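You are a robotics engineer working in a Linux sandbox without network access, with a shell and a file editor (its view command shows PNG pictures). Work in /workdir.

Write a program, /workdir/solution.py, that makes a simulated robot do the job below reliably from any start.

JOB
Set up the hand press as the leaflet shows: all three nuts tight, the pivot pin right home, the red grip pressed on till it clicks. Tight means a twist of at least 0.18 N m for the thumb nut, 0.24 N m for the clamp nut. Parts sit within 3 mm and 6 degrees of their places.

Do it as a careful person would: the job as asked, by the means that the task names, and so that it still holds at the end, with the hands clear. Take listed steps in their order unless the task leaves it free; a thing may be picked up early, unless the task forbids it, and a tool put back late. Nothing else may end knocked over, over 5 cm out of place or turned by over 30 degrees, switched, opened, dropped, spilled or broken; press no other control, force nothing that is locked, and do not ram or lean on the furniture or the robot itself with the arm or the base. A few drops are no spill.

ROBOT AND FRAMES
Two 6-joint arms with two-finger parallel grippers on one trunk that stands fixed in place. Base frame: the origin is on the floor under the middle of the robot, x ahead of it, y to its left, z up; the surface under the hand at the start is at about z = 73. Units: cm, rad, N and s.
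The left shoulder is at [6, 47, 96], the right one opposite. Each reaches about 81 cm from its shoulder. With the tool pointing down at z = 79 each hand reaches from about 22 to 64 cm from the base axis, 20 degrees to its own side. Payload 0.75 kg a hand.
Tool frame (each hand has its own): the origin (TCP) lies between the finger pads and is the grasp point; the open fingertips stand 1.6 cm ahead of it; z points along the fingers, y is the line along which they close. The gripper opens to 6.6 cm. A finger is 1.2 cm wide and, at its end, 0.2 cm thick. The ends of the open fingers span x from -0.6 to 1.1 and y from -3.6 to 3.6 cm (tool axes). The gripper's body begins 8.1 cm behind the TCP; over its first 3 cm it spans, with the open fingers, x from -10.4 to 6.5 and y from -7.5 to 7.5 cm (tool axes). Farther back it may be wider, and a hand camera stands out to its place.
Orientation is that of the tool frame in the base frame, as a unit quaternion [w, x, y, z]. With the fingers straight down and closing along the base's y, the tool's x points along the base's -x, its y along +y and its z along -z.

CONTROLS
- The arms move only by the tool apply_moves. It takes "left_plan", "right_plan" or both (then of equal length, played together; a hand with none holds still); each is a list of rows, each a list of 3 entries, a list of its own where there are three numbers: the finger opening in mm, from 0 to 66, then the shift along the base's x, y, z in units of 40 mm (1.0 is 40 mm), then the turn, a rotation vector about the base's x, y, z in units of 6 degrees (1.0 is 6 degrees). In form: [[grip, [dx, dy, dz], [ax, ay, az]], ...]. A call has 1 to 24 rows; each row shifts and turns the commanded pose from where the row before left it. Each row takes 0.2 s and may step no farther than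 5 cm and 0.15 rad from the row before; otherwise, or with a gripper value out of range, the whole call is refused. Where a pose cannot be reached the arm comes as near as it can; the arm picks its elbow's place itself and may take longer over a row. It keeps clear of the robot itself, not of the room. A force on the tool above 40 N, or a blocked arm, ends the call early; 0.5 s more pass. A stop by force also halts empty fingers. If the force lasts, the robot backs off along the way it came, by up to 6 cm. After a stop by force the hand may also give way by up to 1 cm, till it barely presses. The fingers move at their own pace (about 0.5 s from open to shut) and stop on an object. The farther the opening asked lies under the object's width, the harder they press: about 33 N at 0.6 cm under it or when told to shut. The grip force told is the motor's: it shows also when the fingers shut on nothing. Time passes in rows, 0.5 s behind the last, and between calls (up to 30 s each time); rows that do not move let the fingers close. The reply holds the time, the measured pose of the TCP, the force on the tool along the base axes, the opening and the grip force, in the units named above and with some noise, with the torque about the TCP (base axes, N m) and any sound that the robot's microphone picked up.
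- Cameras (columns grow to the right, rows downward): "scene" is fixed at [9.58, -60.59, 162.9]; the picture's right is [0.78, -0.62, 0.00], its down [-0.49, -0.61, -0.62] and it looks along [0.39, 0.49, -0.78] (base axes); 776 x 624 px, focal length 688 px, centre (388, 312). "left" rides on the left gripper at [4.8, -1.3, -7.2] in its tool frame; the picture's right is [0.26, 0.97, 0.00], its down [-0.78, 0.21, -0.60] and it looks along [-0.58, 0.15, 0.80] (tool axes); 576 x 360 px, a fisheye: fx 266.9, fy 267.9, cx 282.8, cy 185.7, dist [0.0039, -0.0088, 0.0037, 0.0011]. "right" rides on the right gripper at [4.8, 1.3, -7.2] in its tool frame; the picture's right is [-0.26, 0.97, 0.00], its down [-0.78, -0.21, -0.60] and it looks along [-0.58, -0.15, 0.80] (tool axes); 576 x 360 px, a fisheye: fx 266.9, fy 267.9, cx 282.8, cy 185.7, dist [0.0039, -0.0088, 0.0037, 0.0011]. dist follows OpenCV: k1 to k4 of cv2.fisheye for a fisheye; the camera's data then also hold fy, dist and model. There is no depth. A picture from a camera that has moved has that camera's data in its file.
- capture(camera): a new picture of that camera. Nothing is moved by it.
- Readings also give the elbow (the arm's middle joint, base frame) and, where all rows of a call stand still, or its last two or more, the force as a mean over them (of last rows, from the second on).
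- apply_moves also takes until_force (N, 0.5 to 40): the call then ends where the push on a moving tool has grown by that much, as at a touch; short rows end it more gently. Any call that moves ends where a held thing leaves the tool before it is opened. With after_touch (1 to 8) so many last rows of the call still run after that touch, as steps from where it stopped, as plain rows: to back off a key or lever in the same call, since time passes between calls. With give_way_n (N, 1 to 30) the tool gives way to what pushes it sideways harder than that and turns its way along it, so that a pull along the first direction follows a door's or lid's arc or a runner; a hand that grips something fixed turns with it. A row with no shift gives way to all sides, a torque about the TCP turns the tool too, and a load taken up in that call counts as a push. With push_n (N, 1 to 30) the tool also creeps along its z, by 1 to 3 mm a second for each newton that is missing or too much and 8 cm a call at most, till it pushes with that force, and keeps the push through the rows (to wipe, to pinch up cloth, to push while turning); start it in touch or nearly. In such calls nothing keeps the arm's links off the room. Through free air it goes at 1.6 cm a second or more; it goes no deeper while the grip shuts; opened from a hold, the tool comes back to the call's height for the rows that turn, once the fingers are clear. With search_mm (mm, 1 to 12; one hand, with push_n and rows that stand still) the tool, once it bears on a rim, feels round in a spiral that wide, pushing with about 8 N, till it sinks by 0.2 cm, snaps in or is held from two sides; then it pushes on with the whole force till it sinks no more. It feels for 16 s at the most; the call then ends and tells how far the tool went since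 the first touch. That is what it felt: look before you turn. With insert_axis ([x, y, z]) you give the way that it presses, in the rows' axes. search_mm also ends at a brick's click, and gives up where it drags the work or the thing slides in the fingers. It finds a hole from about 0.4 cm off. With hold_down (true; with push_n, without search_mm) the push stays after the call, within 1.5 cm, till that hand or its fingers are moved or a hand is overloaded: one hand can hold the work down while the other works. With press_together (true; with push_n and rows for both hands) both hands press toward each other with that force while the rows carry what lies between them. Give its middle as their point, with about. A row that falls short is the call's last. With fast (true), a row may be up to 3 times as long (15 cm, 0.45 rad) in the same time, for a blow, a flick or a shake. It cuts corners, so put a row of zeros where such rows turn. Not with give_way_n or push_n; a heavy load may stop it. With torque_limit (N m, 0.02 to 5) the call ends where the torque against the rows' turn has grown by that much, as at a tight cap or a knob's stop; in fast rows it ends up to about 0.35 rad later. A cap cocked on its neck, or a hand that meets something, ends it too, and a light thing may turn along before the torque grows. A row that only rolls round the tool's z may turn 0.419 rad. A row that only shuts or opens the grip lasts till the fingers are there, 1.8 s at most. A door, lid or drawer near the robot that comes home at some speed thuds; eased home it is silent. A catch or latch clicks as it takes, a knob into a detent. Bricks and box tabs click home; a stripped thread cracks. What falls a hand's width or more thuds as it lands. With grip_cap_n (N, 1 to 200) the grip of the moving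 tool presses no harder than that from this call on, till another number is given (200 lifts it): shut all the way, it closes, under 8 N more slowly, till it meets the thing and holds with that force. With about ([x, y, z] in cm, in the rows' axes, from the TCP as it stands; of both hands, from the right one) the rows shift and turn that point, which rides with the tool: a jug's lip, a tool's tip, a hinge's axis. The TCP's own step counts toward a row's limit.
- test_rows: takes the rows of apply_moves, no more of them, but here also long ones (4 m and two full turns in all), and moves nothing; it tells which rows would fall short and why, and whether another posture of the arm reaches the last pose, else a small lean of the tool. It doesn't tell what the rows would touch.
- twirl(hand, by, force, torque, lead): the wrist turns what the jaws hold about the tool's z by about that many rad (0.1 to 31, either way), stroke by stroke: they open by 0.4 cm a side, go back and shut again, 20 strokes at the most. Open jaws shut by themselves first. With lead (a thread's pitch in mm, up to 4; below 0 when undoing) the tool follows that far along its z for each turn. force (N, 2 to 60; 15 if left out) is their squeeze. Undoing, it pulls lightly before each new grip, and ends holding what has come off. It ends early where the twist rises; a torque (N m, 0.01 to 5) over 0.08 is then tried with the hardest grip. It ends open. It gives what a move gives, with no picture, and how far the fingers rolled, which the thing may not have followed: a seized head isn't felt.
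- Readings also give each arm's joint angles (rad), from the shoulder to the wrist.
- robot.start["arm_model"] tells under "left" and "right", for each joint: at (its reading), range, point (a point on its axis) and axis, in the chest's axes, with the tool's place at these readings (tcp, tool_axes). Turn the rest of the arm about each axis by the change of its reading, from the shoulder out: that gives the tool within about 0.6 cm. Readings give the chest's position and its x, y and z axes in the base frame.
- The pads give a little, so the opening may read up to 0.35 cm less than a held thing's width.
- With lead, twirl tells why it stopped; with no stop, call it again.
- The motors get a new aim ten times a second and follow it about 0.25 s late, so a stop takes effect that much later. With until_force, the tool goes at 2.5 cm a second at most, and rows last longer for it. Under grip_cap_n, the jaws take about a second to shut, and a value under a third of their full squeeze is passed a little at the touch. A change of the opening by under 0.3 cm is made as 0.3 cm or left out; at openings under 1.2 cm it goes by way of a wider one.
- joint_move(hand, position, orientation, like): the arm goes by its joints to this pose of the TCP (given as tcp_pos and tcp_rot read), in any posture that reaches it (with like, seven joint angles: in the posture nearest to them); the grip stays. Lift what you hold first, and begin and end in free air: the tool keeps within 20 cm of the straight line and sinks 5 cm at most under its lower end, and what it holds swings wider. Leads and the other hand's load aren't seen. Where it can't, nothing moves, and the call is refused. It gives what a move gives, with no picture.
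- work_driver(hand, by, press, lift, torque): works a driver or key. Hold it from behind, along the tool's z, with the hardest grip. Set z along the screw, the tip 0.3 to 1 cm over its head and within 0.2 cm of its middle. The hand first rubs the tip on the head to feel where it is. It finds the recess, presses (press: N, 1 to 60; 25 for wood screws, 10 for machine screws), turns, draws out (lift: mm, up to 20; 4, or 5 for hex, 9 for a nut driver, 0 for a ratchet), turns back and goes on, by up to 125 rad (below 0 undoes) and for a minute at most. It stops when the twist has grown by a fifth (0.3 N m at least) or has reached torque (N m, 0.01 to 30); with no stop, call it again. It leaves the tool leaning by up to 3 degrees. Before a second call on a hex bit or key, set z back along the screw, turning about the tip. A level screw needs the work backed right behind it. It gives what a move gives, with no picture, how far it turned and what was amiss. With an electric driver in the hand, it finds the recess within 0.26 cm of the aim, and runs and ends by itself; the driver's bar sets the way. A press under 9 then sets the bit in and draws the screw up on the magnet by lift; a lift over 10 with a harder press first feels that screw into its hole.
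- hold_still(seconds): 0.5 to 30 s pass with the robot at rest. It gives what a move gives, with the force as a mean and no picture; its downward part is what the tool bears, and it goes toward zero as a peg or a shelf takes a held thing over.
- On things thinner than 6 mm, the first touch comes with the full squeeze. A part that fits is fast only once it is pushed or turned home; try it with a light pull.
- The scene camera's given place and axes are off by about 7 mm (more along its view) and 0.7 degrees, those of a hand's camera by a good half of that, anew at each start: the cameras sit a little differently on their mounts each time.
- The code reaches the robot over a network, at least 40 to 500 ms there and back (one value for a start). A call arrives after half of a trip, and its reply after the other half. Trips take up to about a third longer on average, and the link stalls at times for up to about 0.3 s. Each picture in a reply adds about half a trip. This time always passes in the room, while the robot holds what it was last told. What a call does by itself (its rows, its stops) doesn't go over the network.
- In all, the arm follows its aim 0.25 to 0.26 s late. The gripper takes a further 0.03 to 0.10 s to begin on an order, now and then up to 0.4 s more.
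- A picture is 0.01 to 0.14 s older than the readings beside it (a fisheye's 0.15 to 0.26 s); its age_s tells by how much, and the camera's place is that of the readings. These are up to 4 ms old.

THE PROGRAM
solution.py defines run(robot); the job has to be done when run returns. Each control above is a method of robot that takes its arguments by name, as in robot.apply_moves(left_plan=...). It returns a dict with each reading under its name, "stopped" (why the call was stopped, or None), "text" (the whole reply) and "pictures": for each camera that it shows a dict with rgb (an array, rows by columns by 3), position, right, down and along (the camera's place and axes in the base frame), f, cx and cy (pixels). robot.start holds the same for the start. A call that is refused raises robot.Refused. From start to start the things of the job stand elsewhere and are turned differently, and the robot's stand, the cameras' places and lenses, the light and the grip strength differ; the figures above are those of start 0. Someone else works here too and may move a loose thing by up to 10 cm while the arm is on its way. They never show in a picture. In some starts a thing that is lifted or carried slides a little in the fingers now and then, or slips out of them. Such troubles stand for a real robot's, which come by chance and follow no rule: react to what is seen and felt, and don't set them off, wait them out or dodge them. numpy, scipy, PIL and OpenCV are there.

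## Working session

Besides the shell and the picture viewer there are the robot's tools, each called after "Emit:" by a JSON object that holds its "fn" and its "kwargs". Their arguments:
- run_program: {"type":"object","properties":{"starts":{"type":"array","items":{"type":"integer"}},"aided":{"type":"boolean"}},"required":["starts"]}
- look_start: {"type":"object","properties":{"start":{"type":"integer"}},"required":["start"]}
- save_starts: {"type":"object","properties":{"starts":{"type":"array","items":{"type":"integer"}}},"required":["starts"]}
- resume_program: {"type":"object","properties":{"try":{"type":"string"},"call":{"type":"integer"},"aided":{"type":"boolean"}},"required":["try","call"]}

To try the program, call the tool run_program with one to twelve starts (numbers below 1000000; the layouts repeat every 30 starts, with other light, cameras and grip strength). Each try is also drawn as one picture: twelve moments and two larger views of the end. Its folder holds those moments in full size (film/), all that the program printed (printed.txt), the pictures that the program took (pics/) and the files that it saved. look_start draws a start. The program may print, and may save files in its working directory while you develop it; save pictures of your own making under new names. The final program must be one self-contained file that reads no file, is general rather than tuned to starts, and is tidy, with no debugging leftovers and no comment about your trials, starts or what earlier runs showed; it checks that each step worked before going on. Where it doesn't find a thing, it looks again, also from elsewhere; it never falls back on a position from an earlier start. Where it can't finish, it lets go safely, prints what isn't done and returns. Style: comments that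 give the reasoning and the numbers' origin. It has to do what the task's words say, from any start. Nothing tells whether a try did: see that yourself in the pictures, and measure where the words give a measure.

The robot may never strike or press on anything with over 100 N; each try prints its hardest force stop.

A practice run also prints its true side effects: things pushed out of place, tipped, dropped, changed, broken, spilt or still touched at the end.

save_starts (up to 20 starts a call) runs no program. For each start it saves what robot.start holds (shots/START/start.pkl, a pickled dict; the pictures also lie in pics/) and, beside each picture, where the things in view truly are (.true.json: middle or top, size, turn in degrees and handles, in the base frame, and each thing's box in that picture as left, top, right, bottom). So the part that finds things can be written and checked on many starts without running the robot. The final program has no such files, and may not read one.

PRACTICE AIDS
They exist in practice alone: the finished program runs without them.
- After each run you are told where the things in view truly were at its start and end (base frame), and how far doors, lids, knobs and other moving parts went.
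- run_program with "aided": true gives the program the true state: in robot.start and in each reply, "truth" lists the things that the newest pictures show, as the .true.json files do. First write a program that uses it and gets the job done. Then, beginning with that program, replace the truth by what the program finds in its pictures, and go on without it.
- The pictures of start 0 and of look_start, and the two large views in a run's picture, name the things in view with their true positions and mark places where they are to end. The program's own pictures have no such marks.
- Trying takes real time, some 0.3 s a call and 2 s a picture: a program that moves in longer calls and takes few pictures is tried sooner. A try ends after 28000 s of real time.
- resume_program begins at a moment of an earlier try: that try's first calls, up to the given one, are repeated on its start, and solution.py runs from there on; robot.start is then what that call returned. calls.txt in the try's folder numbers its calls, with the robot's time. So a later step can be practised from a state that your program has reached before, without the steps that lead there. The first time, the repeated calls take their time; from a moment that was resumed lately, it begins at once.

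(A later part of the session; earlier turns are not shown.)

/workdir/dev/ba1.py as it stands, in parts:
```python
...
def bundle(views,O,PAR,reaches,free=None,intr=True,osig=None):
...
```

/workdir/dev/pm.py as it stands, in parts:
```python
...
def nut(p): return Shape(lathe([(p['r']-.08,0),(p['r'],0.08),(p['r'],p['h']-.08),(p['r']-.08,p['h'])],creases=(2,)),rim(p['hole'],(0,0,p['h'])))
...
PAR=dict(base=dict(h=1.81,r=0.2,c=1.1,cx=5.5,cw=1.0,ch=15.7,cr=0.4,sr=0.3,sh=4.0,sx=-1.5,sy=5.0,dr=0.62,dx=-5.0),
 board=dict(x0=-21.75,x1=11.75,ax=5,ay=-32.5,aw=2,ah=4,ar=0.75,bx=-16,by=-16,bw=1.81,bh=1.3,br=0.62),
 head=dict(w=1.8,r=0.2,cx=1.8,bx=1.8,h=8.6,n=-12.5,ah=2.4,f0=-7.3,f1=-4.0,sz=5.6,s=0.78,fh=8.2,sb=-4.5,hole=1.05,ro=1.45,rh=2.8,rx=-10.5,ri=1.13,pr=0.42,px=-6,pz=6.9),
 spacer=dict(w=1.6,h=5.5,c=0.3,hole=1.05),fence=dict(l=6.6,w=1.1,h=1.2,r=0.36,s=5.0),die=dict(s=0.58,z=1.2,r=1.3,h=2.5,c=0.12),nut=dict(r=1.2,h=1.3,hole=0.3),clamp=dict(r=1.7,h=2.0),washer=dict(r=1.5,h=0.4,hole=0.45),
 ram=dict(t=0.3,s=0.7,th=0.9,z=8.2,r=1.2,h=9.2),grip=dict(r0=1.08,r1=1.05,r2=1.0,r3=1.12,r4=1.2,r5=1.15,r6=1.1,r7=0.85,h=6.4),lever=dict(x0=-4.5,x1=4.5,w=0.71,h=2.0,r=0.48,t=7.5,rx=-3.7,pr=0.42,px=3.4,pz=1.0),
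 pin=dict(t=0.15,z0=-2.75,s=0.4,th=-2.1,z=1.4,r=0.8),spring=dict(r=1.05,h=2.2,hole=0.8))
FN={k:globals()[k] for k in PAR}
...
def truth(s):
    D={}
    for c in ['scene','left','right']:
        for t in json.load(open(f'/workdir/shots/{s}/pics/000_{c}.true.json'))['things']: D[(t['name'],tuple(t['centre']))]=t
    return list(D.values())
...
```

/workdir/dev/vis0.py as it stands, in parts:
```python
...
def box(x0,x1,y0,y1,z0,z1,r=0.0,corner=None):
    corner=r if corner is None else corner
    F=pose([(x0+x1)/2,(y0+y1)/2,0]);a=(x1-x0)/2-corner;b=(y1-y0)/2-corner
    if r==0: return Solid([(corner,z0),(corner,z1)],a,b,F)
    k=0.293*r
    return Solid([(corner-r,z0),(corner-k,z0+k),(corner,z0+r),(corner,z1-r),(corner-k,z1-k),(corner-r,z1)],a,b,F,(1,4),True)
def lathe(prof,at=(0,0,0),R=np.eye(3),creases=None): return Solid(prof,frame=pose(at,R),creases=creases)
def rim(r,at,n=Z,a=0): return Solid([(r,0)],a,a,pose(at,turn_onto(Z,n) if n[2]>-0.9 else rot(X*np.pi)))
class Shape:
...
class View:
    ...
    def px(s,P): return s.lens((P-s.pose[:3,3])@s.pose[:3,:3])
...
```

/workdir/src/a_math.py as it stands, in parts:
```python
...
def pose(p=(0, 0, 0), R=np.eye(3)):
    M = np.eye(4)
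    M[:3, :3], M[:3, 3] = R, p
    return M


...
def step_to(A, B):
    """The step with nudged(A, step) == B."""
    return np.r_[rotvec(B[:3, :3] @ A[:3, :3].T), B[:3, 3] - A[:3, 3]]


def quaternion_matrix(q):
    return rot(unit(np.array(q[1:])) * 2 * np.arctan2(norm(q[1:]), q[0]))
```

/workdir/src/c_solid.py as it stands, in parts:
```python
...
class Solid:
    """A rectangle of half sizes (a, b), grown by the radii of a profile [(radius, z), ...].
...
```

Emit:
{"fn": "run_program", "kwargs": {"starts": [1]}}

```text
start 1: the program ran to its end; ended at 218 s after 151 calls; force stops 0; side effects: none; picture: runs/007_start1/film.png
truly, at the start (base frame, cm): lower die middle [29.2, -8.3, 75.1], turned 48.0 degrees; guide fence middle [26.9, 15.0, 73.6], turned 85.0 degrees; square spacer middle [54.6, 13.6, 76.6], turned -11.0 degrees; press head middle [66.3, 16.7, 77.8], turned 34.0 degrees; thick washer middle [34.5, 18.5, 74.9], turned -90.0 degrees; return spring middle [51.4, -27.9, 75.0], turned -166.0 degrees; press ram middle [61.9, -29.4, 78.5], turned 24.0 degrees; press lever middle [53.3, -21.8, 77.6], turned -85.0 degrees; pivot pin middle [34.5, -26.1, 75.5], turned -37.0 degrees; thumb nut middle [38.7, 12.5, 74.5], turned -20.0 degrees; thumb nut middle [49.3, -8.2, 74.5], turned -3.0 degrees; clamp nut middle [34.4, 36.8, 74.9], turned -48.0 degrees; lever grip middle [38.3, -15.2, 77.1], turned 178.0 degrees; press base middle [50.5, 2.5, 82.5], turned -90.0 degrees; press work board middle [45.5, 2.5, 75.4], turned -90.0 degrees; leaflet middle [77.1, -25.5, 86.3], turned -92.0 degrees
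truly, at the end (base frame, cm): lower die middle [29.2, -8.3, 75.1], turned 48.0 degrees; guide fence middle [26.9, 15.0, 73.6], turned 85.0 degrees; square spacer middle [54.6, 13.6, 76.6], turned -11.0 degrees; press head middle [66.3, 16.7, 77.8], turned 34.0 degrees; thick washer middle [34.5, 18.5, 74.9], turned -90.0 degrees; return spring middle [51.4, -27.9, 75.0], turned -166.0 degrees; press ram middle [61.9, -29.4, 78.5], turned 24.0 degrees; press lever middle [53.3, -21.8, 77.6], turned -85.0 degrees; pivot pin middle [34.5, -26.1, 75.5], turned -37.0 degrees; thumb nut middle [38.7, 12.5, 74.5], turned -20.0 degrees; thumb nut middle [49.3, -8.2, 74.5], turned -3.0 degrees; clamp nut middle [34.4, 36.8, 74.9], turned -48.0 degrees; lever grip middle [38.3, -15.2, 77.1], turned 178.0 degrees; press base middle [50.5, 2.5, 82.5], turned -90.0 degrees; press work board middle [45.5, 2.5, 75.4], turned -90.0 degrees; leaflet middle [77.1, -25.5, 86.3], turned -92.0 degrees
1 mean [-0.09  0.22  9.3  -0.81 -0.36 -0.46] [-0.19  1.01  3.94  0.64 -0.33 -0.05] sd [0.59 0.93 0.26 0.02 0.03 0.05] [0.71 0.99 1.52 0.06 0.17 0.05]
5 mean [ 0.19  0.25  9.1  -0.79 -0.4  -0.47] [-0.47  0.45  3.76  0.61 -0.34 -0.  ] sd [0.33 0.51 0.31 0.02 0.05 0.05] [0.43 0.56 1.15 0.03 0.13 0.06]
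20 mean [-0.08  0.17  9.49 -0.79 -0.35 -0.42] [-0.45  0.41  4.49  0.6  -0.37 -0.04] sd [0.19 0.35 0.87 0.02 0.11 0.05] [0.36 0.68 0.9  0.04 0.12 0.  ]
5roll mean [ 0.05 -0.05 10.77 -0.67 -0.52 -0.84] [-0.   -0.13  6.3   0.53 -0.39 -0.23] sd [0.14 0.67 0.58 0.12 0.1  0.16] [0.46 0.54 0.93 0.03 0.11 0.15]
5still mean [-0.15  0.07 10.24 -0.8  -0.46 -0.62] [-0.05  0.06  6.51  0.46 -0.47  0.01] sd [0.28 0.59 1.11 0.09 0.16 0.05] [0.5  0.63 1.29 0.01 0.16 0.05]
20roll mean [-0.24  0.24  9.66 -0.67 -0.31 -0.7 ] [-0.37  0.26  5.73  0.49 -0.36 -0.07] sd [0.31 0.32 0.9  0.11 0.2  0.14] [0.48 0.25 1.22 0.05 0.1  0.07]
creep 0 mean [-1.23 -0.93  9.09 -0.87 -0.17 -0.64] [-4.01  0.68  3.75  0.58  0.31 -0.09] sd [0.57 0.16 0.84 0.04 0.17 0.01] [0.28 0.13 0.35 0.03 0.07 0.  ]
creep 0.7 mean [-1.04 -0.65  8.64 -0.85 -0.23 -0.62] [-3.59  0.53  3.94  0.5   0.02 -0.18] sd [0.4  0.38 0.64 0.06 0.11 0.08] [0.64 0.21 0.49 0.03 0.1  0.1 ]
creep 1.5 mean [-0.94 -0.78  8.6  -0.76 -0.28 -0.75] [-3.37  0.6   3.81  0.51  0.07 -0.12] sd [0.27 0.35 0.54 0.12 0.13 0.16] [0.53 0.14 0.51 0.07 0.16 0.07]
creep 3 mean [-0.83 -0.92  8.74 -0.69 -0.33 -0.88] [-3.59  0.32  3.71  0.59  0.09 -0.03] sd [0.52 0.35 0.64 0.11 0.11 0.15] [0.32 0.22 0.28 0.05 0.08 0.13]
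```

```bash
cd /workdir
cd dev && cat > ba3.py <<'E'
from ba1 import *
import pm,kin
def cbox(x0,x1,y0,y1,z0,z1,k,c): return Solid([(c,z0),(c,z1-k),(c-k,z1)],(x1-x0)/2-c,(y1-y0)/2-c,pose([(x0+x1)/2,(y0+y1)/2,0]),(0,1,2),True)
def base(p): return Shape(cbox(-8.5,8.5,-7,7,0,p['h'],p['r'],p['c']),box(p['cx']-p['cw'],p['cx']+p['cw'],-p['cw'],p['cw'],p['h'],p['ch'],0,0.05),
   lathe([(p['cr'],p['ch']),(p['cr'],p['ct'])],(p['cx'],0,0)),*[lathe([(p['sr'],p['h']),(p['sr'],p['sh'])],(p['sx'],k*p['sy'],0)) for k in(-1,1)],rim(p['dr'],(p['dx'],0,p['h'])))
def head(p):
    w=p['w'];r=p['r'];c=p['c']
    return Shape(cbox(-p['cx'],p['bx'],-w,w,0,p['h'],r,c),cbox(p['n'],0,-w,w,0,p['ah'],r,c),cbox(p['f0'],p['f1'],-w,w,0.5,p['sz'],r,c),cbox(p['f0'],p['f1'],p['s'],w,1,p['fh'],r,c),cbox(p['f0'],p['f1'],-w,-p['s'],1,p['fh'],r,c),cbox(p['sb'],p['f1'],-w,w,1,p['fh'],r,c),
     rim(0,(0,0,p['h']),a=p['hole']),lathe([(p['ro'],p['ah']),(p['ro'],p['rh'])],(p['rx'],0,0)),rim(p['ri'],(p['rx'],0,p['rh'])),rim(p['pr'],(p['px'],w,p['pz']),Y),rim(p['pr'],(p['px'],-w,p['pz']),-Y))
FN.update(base=base,head=head)
L=pickle.load(open('../runs/004_start0/log.pkl','rb'));V=pickle.load(open('../tmp/V0.pkl','rb'));PAR,O,V1=pickle.load(open('../tmp/V2.pkl','rb'))
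for h in['left','right']:
    S=[]
    for i,l in enumerate(L):
        if l['cam']==h: S.append(step_to(np.eye(4),inv(pose(l['st'][h+'_tcp_pos'],quaternion_matrix(l['st'][h+'_tcp_rot'])))@View(l['pic']).read))
    for s in range(30):
        d=pickle.load(open(f'../shots/{s}/start.pkl','rb'));S.append(step_to(np.eye(4),inv(pose(d[h+'_tcp_pos'],quaternion_matrix(d[h+'_tcp_rot'])))@View(d['pictures'][h]).read))
    print(h,np.mean(S,0).round(4).tolist(),np.std(S,0).round(4).tolist())
views=[]
for i in V:
    v=View(L[i]['pic']);v.pose,v.mask=V1[i][0],V[i][1];v.name=L[i]['cam'];v.i=i;v.c=v.c-[.3,.8];views.append(v)
PAR['base'].update(r=.151,h=1.801,ct=17.15);PAR['head'].update(r=.121,c=.2,bx=1.8,h=8.4,n=-12.5,ah=2.8,f0=-7.2,f1=-4.0,fh=8.6)
objs=bundle(views,O,PAR,[2.5,2,2,2,2,2,2,2,1.5,1.5,1.5])
for k in ['base','head','board']: print(k,{n:round(float(x),3) for n,x in PAR[k].items()})
print(views[0].f,views[0].c,views[-1].f,views[-1].c)
def onplane(i,u,z):
    v=[v for v in views if v.i==i][0];d=(np.array(u)-v.c)/v.f;t=norm(d);r=v.pose[:3,:3]@np.r_[d/t*np.sin(t),np.cos(t)];return v.pose[:3,3]+r*(z+73.9-v.pose[2,3])/r[2]-[50.5,-7.5,73.9]
ims=[]
for i,c,z in [(13,(-16,16),.8),(14,(-16,16),.8),(38,(-16,-28.6),1.6),(40,(-16,-28.6),None),(39,(-16,-28.6),'y')]:
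    v=[v for v in views if v.i==i][0];g=np.stack(np.meshgrid(np.linspace(-4,4,360),np.linspace(4,-4,360)),-1);o=0*g[...,0]
    P=np.dstack([o-.8,-g[...,0],g[...,1]]) if z is None else np.dstack([g[...,0],o-.5,g[...,1]]) if z=='y' else np.dstack([g[...,1],-g[...,0],o+z])
    im=cv2.remap(v.rgb[...,::-1],v.px(P+[50.5+c[0],-7.5+c[1],73.9]).astype(np.float32),None,cv2.INTER_CUBIC);im[::45,::3]=255;im[::3,::45]=255;ims.append(im)
cv2.imwrite('../tmp/a.jpg',np.hstack(ims))
E
OMP_NUM_THREADS=1 python3 ba3.py
```

```text
left [-0.5437, -0.4183, 1.2648, 4.8367, -1.2766, -7.2374] [0.0014, 0.0013, 0.0012, 0.0364, 0.0285, 0.0194]
right [-0.4481, -0.5825, 1.7599, 4.8366, 1.2598, -7.2146] [0.0013, 0.0012, 0.0012, 0.0816, 0.0785, 0.042]
median res 0.22553090751171112
base {'h': 1.976, 'r': 0.202, 'c': 1.268, 'cx': 5.508, 'cw': 0.987, 'ch': 15.566, 'cr': 0.361, 'sr': 0.259, 'sh': 3.969, 'sx': -1.398, 'sy': 4.99, 'dr': 0.597, 'dx': -4.99, 'ct': 17.034}
head {'w': 1.779, 'r': 0.003, 'cx': 1.786, 'bx': 1.724, 'h': 8.324, 'n': -12.408, 'ah': 2.727, 'f0': -7.147, 'f1': -4.037, 'sz': 6.173, 's': 0.757, 'fh': 8.53, 'sb': -4.405, 'hole': 1.059, 'ro': 1.586, 'rh': 3.301, 'rx': -10.516, 'ri': 1.155, 'pr': 0.428, 'px': -5.812, 'pz': 7.185, 'c': -0.014}
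board {'x0': -21.727, 'x1': 11.72, 'ax': 4.004, 'ay': -33.023, 'aw': 1.8, 'ah': 3.999, 'ar': 0.732, 'bx': -15.991, 'by': -16.005, 'bw': 1.802, 'bh': 1.199, 'br': 0.624}
[266.29 267.29] [282.45 184.88] [266.63 267.63] [282.77 185.01]
```

View /workdir/tmp/a.jpg

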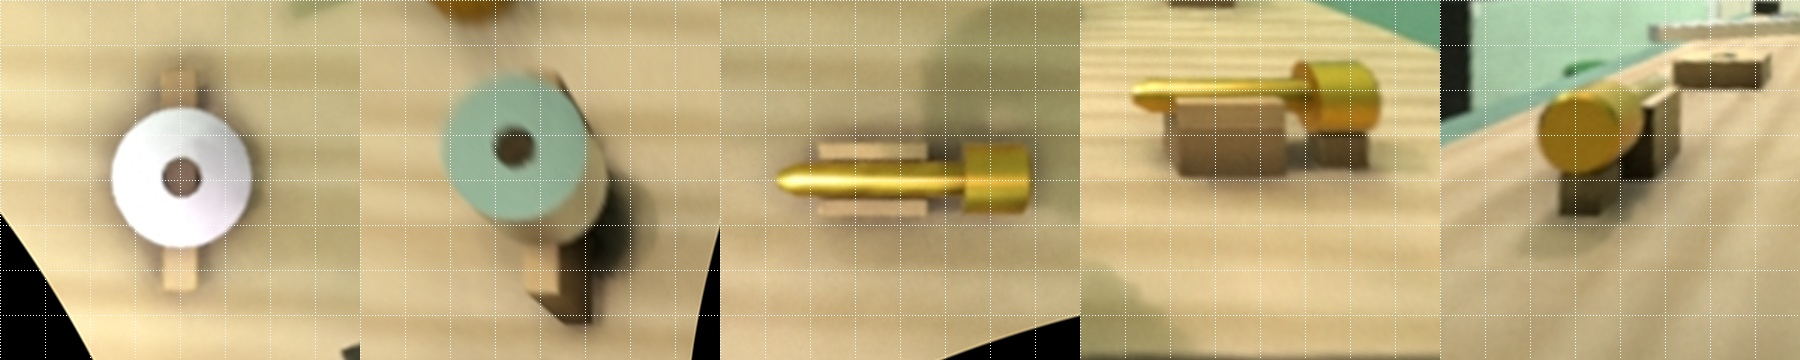

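```bash
cd /workdir && ls -la . src dev runs tmp | head -150
```

```text
.:
total 44
drwxr-xr-x  9 agent agent 4096 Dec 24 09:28 .
drwxr-xr-x 22 root  root  4096 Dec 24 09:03 ..
drwxr-xr-x  3 agent agent 4096 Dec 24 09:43 dev
drwxr-xr-x  2 agent agent 4096 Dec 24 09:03 pics
drwxr-xr-x  9 agent agent 4096 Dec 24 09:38 runs
drwxr-xr-x 32 agent agent 4096 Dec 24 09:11 shots
-rw-r--r--  1 agent agent 1538 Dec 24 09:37 solution.py
drwxr-xr-x  2 agent agent 4096 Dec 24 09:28 src
drwxr-xr-x  3 agent agent 4096 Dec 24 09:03 start0
drwxr-xr-x  2 agent agent 4096 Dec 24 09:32 tmp

dev:
total 68
drwxr-xr-x 3 agent agent 4096 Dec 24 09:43 .
drwxr-xr-x 9 agent agent 4096 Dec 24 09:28 ..
drwxr-xr-x 2 agent agent 4096 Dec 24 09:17 __pycache__
-rw-r--r-- 1 agent agent  848 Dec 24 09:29 ba0.py
-rw-r--r-- 1 agent agent 3239 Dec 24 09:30 ba1.py
-rw-r--r-- 1 agent agent 1600 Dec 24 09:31 ba2.py
-rw-r--r-- 1 agent agent 2936 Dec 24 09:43 ba3.py
-rw-r--r-- 1 agent agent  909 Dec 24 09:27 crops.py
-rw-r--r-- 1 agent agent 1606 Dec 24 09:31 err.py
-rw-r--r-- 1 agent agent 1579 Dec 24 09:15 kin.py
-rw-r--r-- 1 agent agent 1609 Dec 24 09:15 planviews.py
-rw-r--r-- 1 agent agent 5481 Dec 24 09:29 pm.py
-rw-r--r-- 1 agent agent 3413 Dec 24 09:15 rig0.py
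-rw-r--r-- 1 agent agent  331 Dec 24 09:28 tri.py
-rw-r--r-- 1 agent agent 4906 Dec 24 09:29 vis0.py

runs:
total 36
drwxr-xr-x 9 agent agent 4096 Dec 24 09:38 .
drwxr-xr-x 9 agent agent 4096 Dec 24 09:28 ..
drwxr-xr-x 4 agent agent 4096 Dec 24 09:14 003_start0
drwxr-xr-x 4 agent agent 4096 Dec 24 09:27 004_start0
drwxr-xr-x 4 agent agent 4096 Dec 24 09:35 005_start0
drwxr-xr-x 4 agent agent 4096 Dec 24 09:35 005_start1
drwxr-xr-x 4 agent agent 4096 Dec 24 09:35 005_start2
drwxr-xr-x 4 agent agent 4096 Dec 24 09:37 006_start1
drwxr-xr-x 4 agent agent 4096 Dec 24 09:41 007_start1

src:
total 16
drwxr-xr-x 2 agent agent 4096 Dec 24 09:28 .
drwxr-xr-x 9 agent agent 4096 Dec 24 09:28 ..
-rw-r--r-- 1 agent agent 1813 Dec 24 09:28 a_math.py
-rw-r--r-- 1 agent agent 3008 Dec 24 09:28 c_solid.py

tmp:
total 6544
drwxr-xr-x 2 agent agent    4096 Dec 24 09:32 .
drwxr-xr-x 9 agent agent    4096 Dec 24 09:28 ..
-rw-r--r-- 1 agent agent  422270 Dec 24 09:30 V0.pkl
-rw-r--r-- 1 agent agent   34902 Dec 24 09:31 V1.pkl
-rw-r--r-- 1 agent agent   34902 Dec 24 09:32 V2.pkl
-rw-r--r-- 1 agent agent  195309 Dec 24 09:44 a.jpg
-rw-r--r-- 1 agent agent 3575073 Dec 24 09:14 a.png
-rw-r--r-- 1 agent agent  438252 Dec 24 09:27 b.jpg
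-rw-r--r-- 1 agent agent  809063 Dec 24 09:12 m0.jpg
-rw-r--r-- 1 agent agent  760843 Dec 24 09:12 m1.jpg
-rw-r--r-- 1 agent agent  379104 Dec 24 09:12 m2.jpg
-rw-r--r-- 1 agent agent   25990 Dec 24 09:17 plan.pkl
```

```bash
cd /workdir && cat src/a_math.py src/c_solid.py dev/kin.py dev/rig0.py
```

```text
import itertools

import cv2
import numpy as np

# Lengths are in cm, angles in rad, forces in N. A pose is a 4 x 4 matrix.

DEG = np.pi / 180
X, Y, Z = np.eye(3)
norm = np.linalg.norm
inv = np.linalg.inv


def unit(v):
    return v / np.maximum(norm(v, axis=-1, keepdims=True), 1e-12)


def rot(v):
    return cv2.Rodrigues(np.asarray(v, float))[0]


def rotvec(R):
    axis = np.array([R[2, 1] - R[1, 2], R[0, 2] - R[2, 0], R[1, 0] - R[0, 1]]) / 2
    if np.trace(R[:3, :3]) > 0:     # OpenCV rounds very small turns to nothing
        return unit(axis) * np.arctan2(norm(axis), (np.trace(R[:3, :3]) - 1) / 2)
    return cv2.Rodrigues(np.ascontiguousarray(R[:3, :3]))[0].ravel()


def angle(a, b):
    return np.arccos(np.clip(unit(a) @ unit(b), -1, 1))


def wrap(a, period=2 * np.pi):
    return (a + period / 2) % period - period / 2


def heading(v):
    return np.arctan2(v[1], v[0])


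def turn_onto(a, b):
    """The smallest rotation that takes direction a to direction b."""
    return rot(unit(np.cross(a, b)) * angle(a, b))


def pose(p=(0, 0, 0), R=np.eye(3)):
    M = np.eye(4)
    M[:3, :3], M[:3, 3] = R, p
    return M


def place(M, points):
    return np.asarray(points, float) @ M[:3, :3].T + M[:3, 3]


def shifted(M, d):
    return pose(d) @ M


def turned(M, v, pivot):
    """M turned by the rotation vector v about a point."""
    R = rot(v)
    return pose(pivot - R @ pivot, R) @ M


def nudged(M, step):
    """M turned about its own origin by step[:3] and shifted by step[3:]."""
    return pose(M[:3, 3] + step[3:], rot(step[:3]) @ M[:3, :3])


def step_to(A, B):
    """The step with nudged(A, step) == B."""
    return np.r_[rotvec(B[:3, :3] @ A[:3, :3].T), B[:3, 3] - A[:3, 3]]


def quaternion_matrix(q):
    return rot(unit(np.array(q[1:])) * 2 * np.arctan2(norm(q[1:]), q[0]))
# ---------------------------------------------------------------- shapes

class Solid:
    """A rectangle of half sizes (a, b), grown by the radii of a profile [(radius, z), ...].

    That covers boxes, rounded boxes and turned parts. It holds the short edge pieces that can
    show in a picture, each with the normals of its two faces, and a hull of planes for hiding.
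    A profile of one point is a flat outline on a face, such as the rim of a hole.
    """
    PIECE = 0.35

    def __init__(self, profile, a=0.0, b=0.0, frame=np.eye(4), creases=None, soft=False):
        prof = np.array(profile, float)
        self.frame, self.flat = frame, len(prof) == 1
        self.half, self.radius = np.array([a, b]), prof[:, 0].max()
        self.z0, self.z1 = prof[0, 1], prof[-1, 1]
        steps = 10 if self.radius > 0.5 else 6 if a == 0 else 2
        turns = np.concatenate([np.linspace(k, k + 1, steps + 1) for k in range(4)]) * np.pi / 2
        out = np.c_[np.cos(turns), np.sin(turns), 0 * turns]
        corners = np.repeat([[a, b, 0], [-a, b, 0], [-a, -b, 0], [a, -b, 0]], steps + 1, axis=0)
        rings = [corners + r * out + z * Z for r, z in prof]
        side = unit(out + np.roll(out, -1, 0))
        slopes = [unit(np.array([q[1] - p[1], p[0] - q[0]])) for p, q in zip(prof, prof[1:])]
        slopes = [(0, 1 if self.flat else -1)] + slopes + [(0, 1)]
        faces = [side * s + Z * c for s, c in slopes]
        # A rounded crease shows as a broad change of shade, so it is trusted less.
        trust = 0.3 if soft else 1.0
        edges = []
        for i, ring in enumerate(rings):
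            sharp = trust * (creases is None or i in creases)
            edges += zip(ring, np.roll(ring, -1, 0), faces[i], faces[i + 1], itertools.repeat(sharp))
            if i:
                upright = trust * (steps == 2) * (np.arange(len(ring)) % 3 == 1)
                edges += zip(rings[i - 1], ring, faces[i], np.roll(faces[i], 1, 0), upright)
        pieces = []
        for p, q, n1, n2, sharp in edges:
            n = int(np.ceil(norm(q - p) / self.PIECE - 1e-6))
            pieces += [np.r_[p + (q - p) * (k + 0.5) / n, (q - p) / n, n1, n2, sharp] for k in range(n)]
        self.pieces = np.array(pieces)
        self.pieces[:, :12] = (self.pieces[:, :12].reshape(-1, 3) @ frame[:3, :3].T).reshape(-1, 12)
        self.pieces[:, :3] += frame[:3, 3]
        normals = np.vstack([[rot(Z * k * np.pi / 6) @ X for k in range(12)], Z, -Z]) @ frame[:3, :3].T
        self.vertices = place(frame, np.vstack(rings))
        self.hull = np.c_[normals, -(self.vertices @ normals.T).max(0)]

    def distance(self, points):
        p = (points - self.frame[:3, 3]) @ self.frame[:3, :3]
        q = np.abs(p[:, :2]) - self.half
        across = norm(np.maximum(q, 0), axis=1) + np.minimum(q.max(1), 0) - self.radius
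        along = np.maximum(self.z0 - p[:, 2], p[:, 2] - self.z1)
        return np.hypot(np.maximum(across, 0), np.maximum(along, 0)) + np.minimum(np.maximum(across, along), 0)
import numpy as np
from scipy.spatial.transform import Rotation as Ro
def q2R(q): return Ro.from_quat([q[1],q[2],q[3],q[0]]).as_matrix()
def rot(v): return Ro.from_rotvec(v).as_matrix()
def rvec(R): return Ro.from_matrix(R).as_rotvec()
def Rx(a): return rot([a,0,0])
def Ry(a): return rot([0,a,0])
def Rz(a): return rot([0,0,a])
def T(R=np.eye(3),p=(0,0,0)):
    M=np.eye(4);M[:3,:3]=R;M[:3,3]=p;return M
inv=np.linalg.inv
SH={'left':np.array([6,47,96.]),'right':np.array([6,-47,96.])}
SG={'left':np.array([-1,1,1,-1,1,-1.]),'right':np.ones(6)}
UP=np.array([5.955,0,30.]);L1=np.linalg.norm(UP);A1=np.arctan2(UP[0],UP[2]);L2=30.;L3=19.97
TOOL=np.array([[0,0,1],[0,1,0],[-1,0,0.]])
def q6(h,q7): return np.array(q7)[[0,1,3,4,5,6]]*SG[h]
def fk(h,q,full=False):
    R0=Rz(q[0]);R1=R0@Ry(q[1]);e=SH[h]+R1@UP
    R2=R1@Ry(q[2]-np.pi/2);w=e+R2[:,0]*L2
    R3=R2@Rx(q[3]);R4=R3@Ry(q[4]);R5=R4@Rx(q[5])
    M=T(R5@TOOL,w+R5[:,0]*L3)
    if full: return M,np.array([SH[h],SH[h],e,w,w,w]),np.array([[0,0,1],R0[:,1],R0[:,1],R2[:,0],R3[:,1],R4[:,0]])
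    return M
def ik(h,M):
    w=M[:3,3]-M[:3,2]*L3-SH[h]
    d=np.linalg.norm(w)
    if d>L1+L2: return None
    q0=np.arctan2(w[1],w[0]);r=np.hypot(w[0],w[1])
    b=np.arccos((d*d-L1*L1-L2*L2)/(2*L1*L2))
    q1=np.arctan2(r,w[2])-np.arctan2(L2*np.sin(b),L1+L2*np.cos(b))-A1
    q2=b+A1
    W=(Rz(q0)@Ry(q1+q2-np.pi/2)).T@M[:3,:3]@TOOL.T
    return np.array([q0,q1,q2,np.arctan2(W[1,0],-W[2,0]),np.arccos(np.clip(W[0,0],-1,1)),np.arctan2(W[0,1],W[0,2])])
def tool_R(az,tilt,roll=0):
    return Rz(az)@Ry(-tilt)@np.diag([-1,1,-1.])@Rz(roll)
import numpy as np, pickle, time, json
from kin import *
np.set_printoptions(precision=2,suppress=True,linewidth=200)
CAM={'left':T(rot([-0.5446,-0.4185,1.263]),[4.8,-1.3,-7.2]),'right':T(rot([-0.4488,-0.583,1.7595]),[4.8,1.3,-7.2])}
LO=np.array([-3.0,-1.7,0.45,-2.9,0.2,-2.95]);HI=np.array([3.0,1.18,2.9,2.9,2.1,2.95])
def ok(q): return q is not None and (q>LO).all() and (q<HI).all()
def boxpts(lo,hi,s=1.5):
    g=[np.linspace(a,b,int((b-a)/s)+2) for a,b in zip(lo,hi)]
    return np.stack(np.meshgrid(*g),-1).reshape(-1,3)
GP=np.vstack([boxpts([-0.8,3.2,-1],[1.2,4.3,1.6]),boxpts([-0.8,-4.3,-1],[1.2,-3.2,1.6]),boxpts([-2.5,3.2,-8],[2.5,7,-2]),boxpts([-2.5,-7,-8],[2.5,-3.2,-2]),boxpts([-3.5,-7.5,-13],[3.5,7.5,-8],3),boxpts([-11.5,-3,-14],[-3,3,-8],3),boxpts([3,-3,-9],[6.5,3,-6],3),boxpts([-4,-4,-24],[4,4,-13],4)])
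def clear(M,things):
    P=GP@M[:3,:3].T+M[:3,3]
    d=(P[:,2]-73.9).min()
    for t in things:
        if t['name']=='press work board': continue
        c=np.array(t['centre']);s=np.array(t['size'])/2
        bx=[(c,s)]
        if t['tilt']>30: bx=[(c,np.array([s.max(),s.max(),s.min()]))]
        if t['name']=='press base': bx=[(c+[0,0,-6.5],np.array([7,8.5,2.2])),(c+[5.5,0,0],np.array([1.5,1.5,8.6])),(c+[5,-32,-6.5],np.array([2.5,2.5,2]))]
        for c,s in bx:
            Q=np.abs((P-c)@Rz(np.radians(t['yaw'])))-s
            d=min(d,(np.linalg.norm(np.maximum(Q,0),axis=1)+np.minimum(Q.max(1),0)).min())
    return d
class Rig:
    def __init__(s,robot):
        s.r=robot;s.st=robot.start;s.log=[];s.grip={'left':66,'right':66}
        s.cmd={h:s.read(h) for h in SH}
    def read(s,h): return T(q2R(s.st[h+'_tcp_rot']),s.st[h+'_tcp_pos'])
    def q(s,h): return q6(h,s.st[h+'_joint angles'])
    def play(s,h,poses,**kw):
        rows=[];c=s.cmd[h]
        for M in poses:
            rows.append([s.grip[h],list((M[:3,3]-c[:3,3])/4),list(np.degrees(rvec(M[:3,:3]@c[:3,:3].T))/6)]);c=M
        for i in range(0,len(rows),24):
            s.st=s.r.apply_moves(**{h+'_plan':rows[i:i+24]},**kw)
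            if s.st['stopped']: print('STOP',s.st['stopped'])
        s.cmd[h]=c
    def jgo(s,h,M):
        a=ik(h,s.cmd[h]);b=ik(h,M)
        n=1
        while True:
            P=[fk(h,a+(b-a)*i/n) for i in range(n+1)]
            if all(np.linalg.norm(x[:3,3]-y[:3,3])<4 and np.linalg.norm(rvec(x[:3,:3]@y[:3,:3].T))<0.14 for x,y in zip(P,P[1:])): break
            n+=1
        s.play(h,P[1:])
    def snap(s,cam,tag=''):
        r=s.r.capture(camera=cam)
        s.log.append(dict(cam=cam,tag=tag,pic=r['pictures'][cam],truth=r.get('truth'),st={k:v for k,v in s.st.items() if k not in('pictures','truth')},cmd={h:s.cmd[h].copy() for h in SH}))
    def save(s): pickle.dump(s.log,open('log.pkl','wb'))
def truth(s):
    D={}
    for c in ['scene','left','right']:
        for t in json.load(open(f'/workdir/shots/{s}/pics/000_{c}.true.json'))['things']: D[(t['name'],tuple(t['centre']))]=t
    return list(D.values())
def path_ok(h,A,B,things,m=1.5):
    a=ik(h,A);b=ik(h,B)
    return all(clear(fk(h,a+(b-a)*t),things)>m for t in np.linspace(0,1,25))
def route(h,A,B,things):
    if path_ok(h,A,B,things): return [B]
    for up in [0.1,0.2,0.3,0.45]:
        V=[fk(h,ik(h,X)-[0,up,0,0,0,0]) for X in (A,B)]
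        if path_ok(h,A,V[0],things) and path_ok(h,V[0],V[1],things) and path_ok(h,V[1],B,things): return V+[B]
HOME={h:T(tool_R(0,0.2),[40,SH[h][1]*0.95,100]) for h in SH}
```

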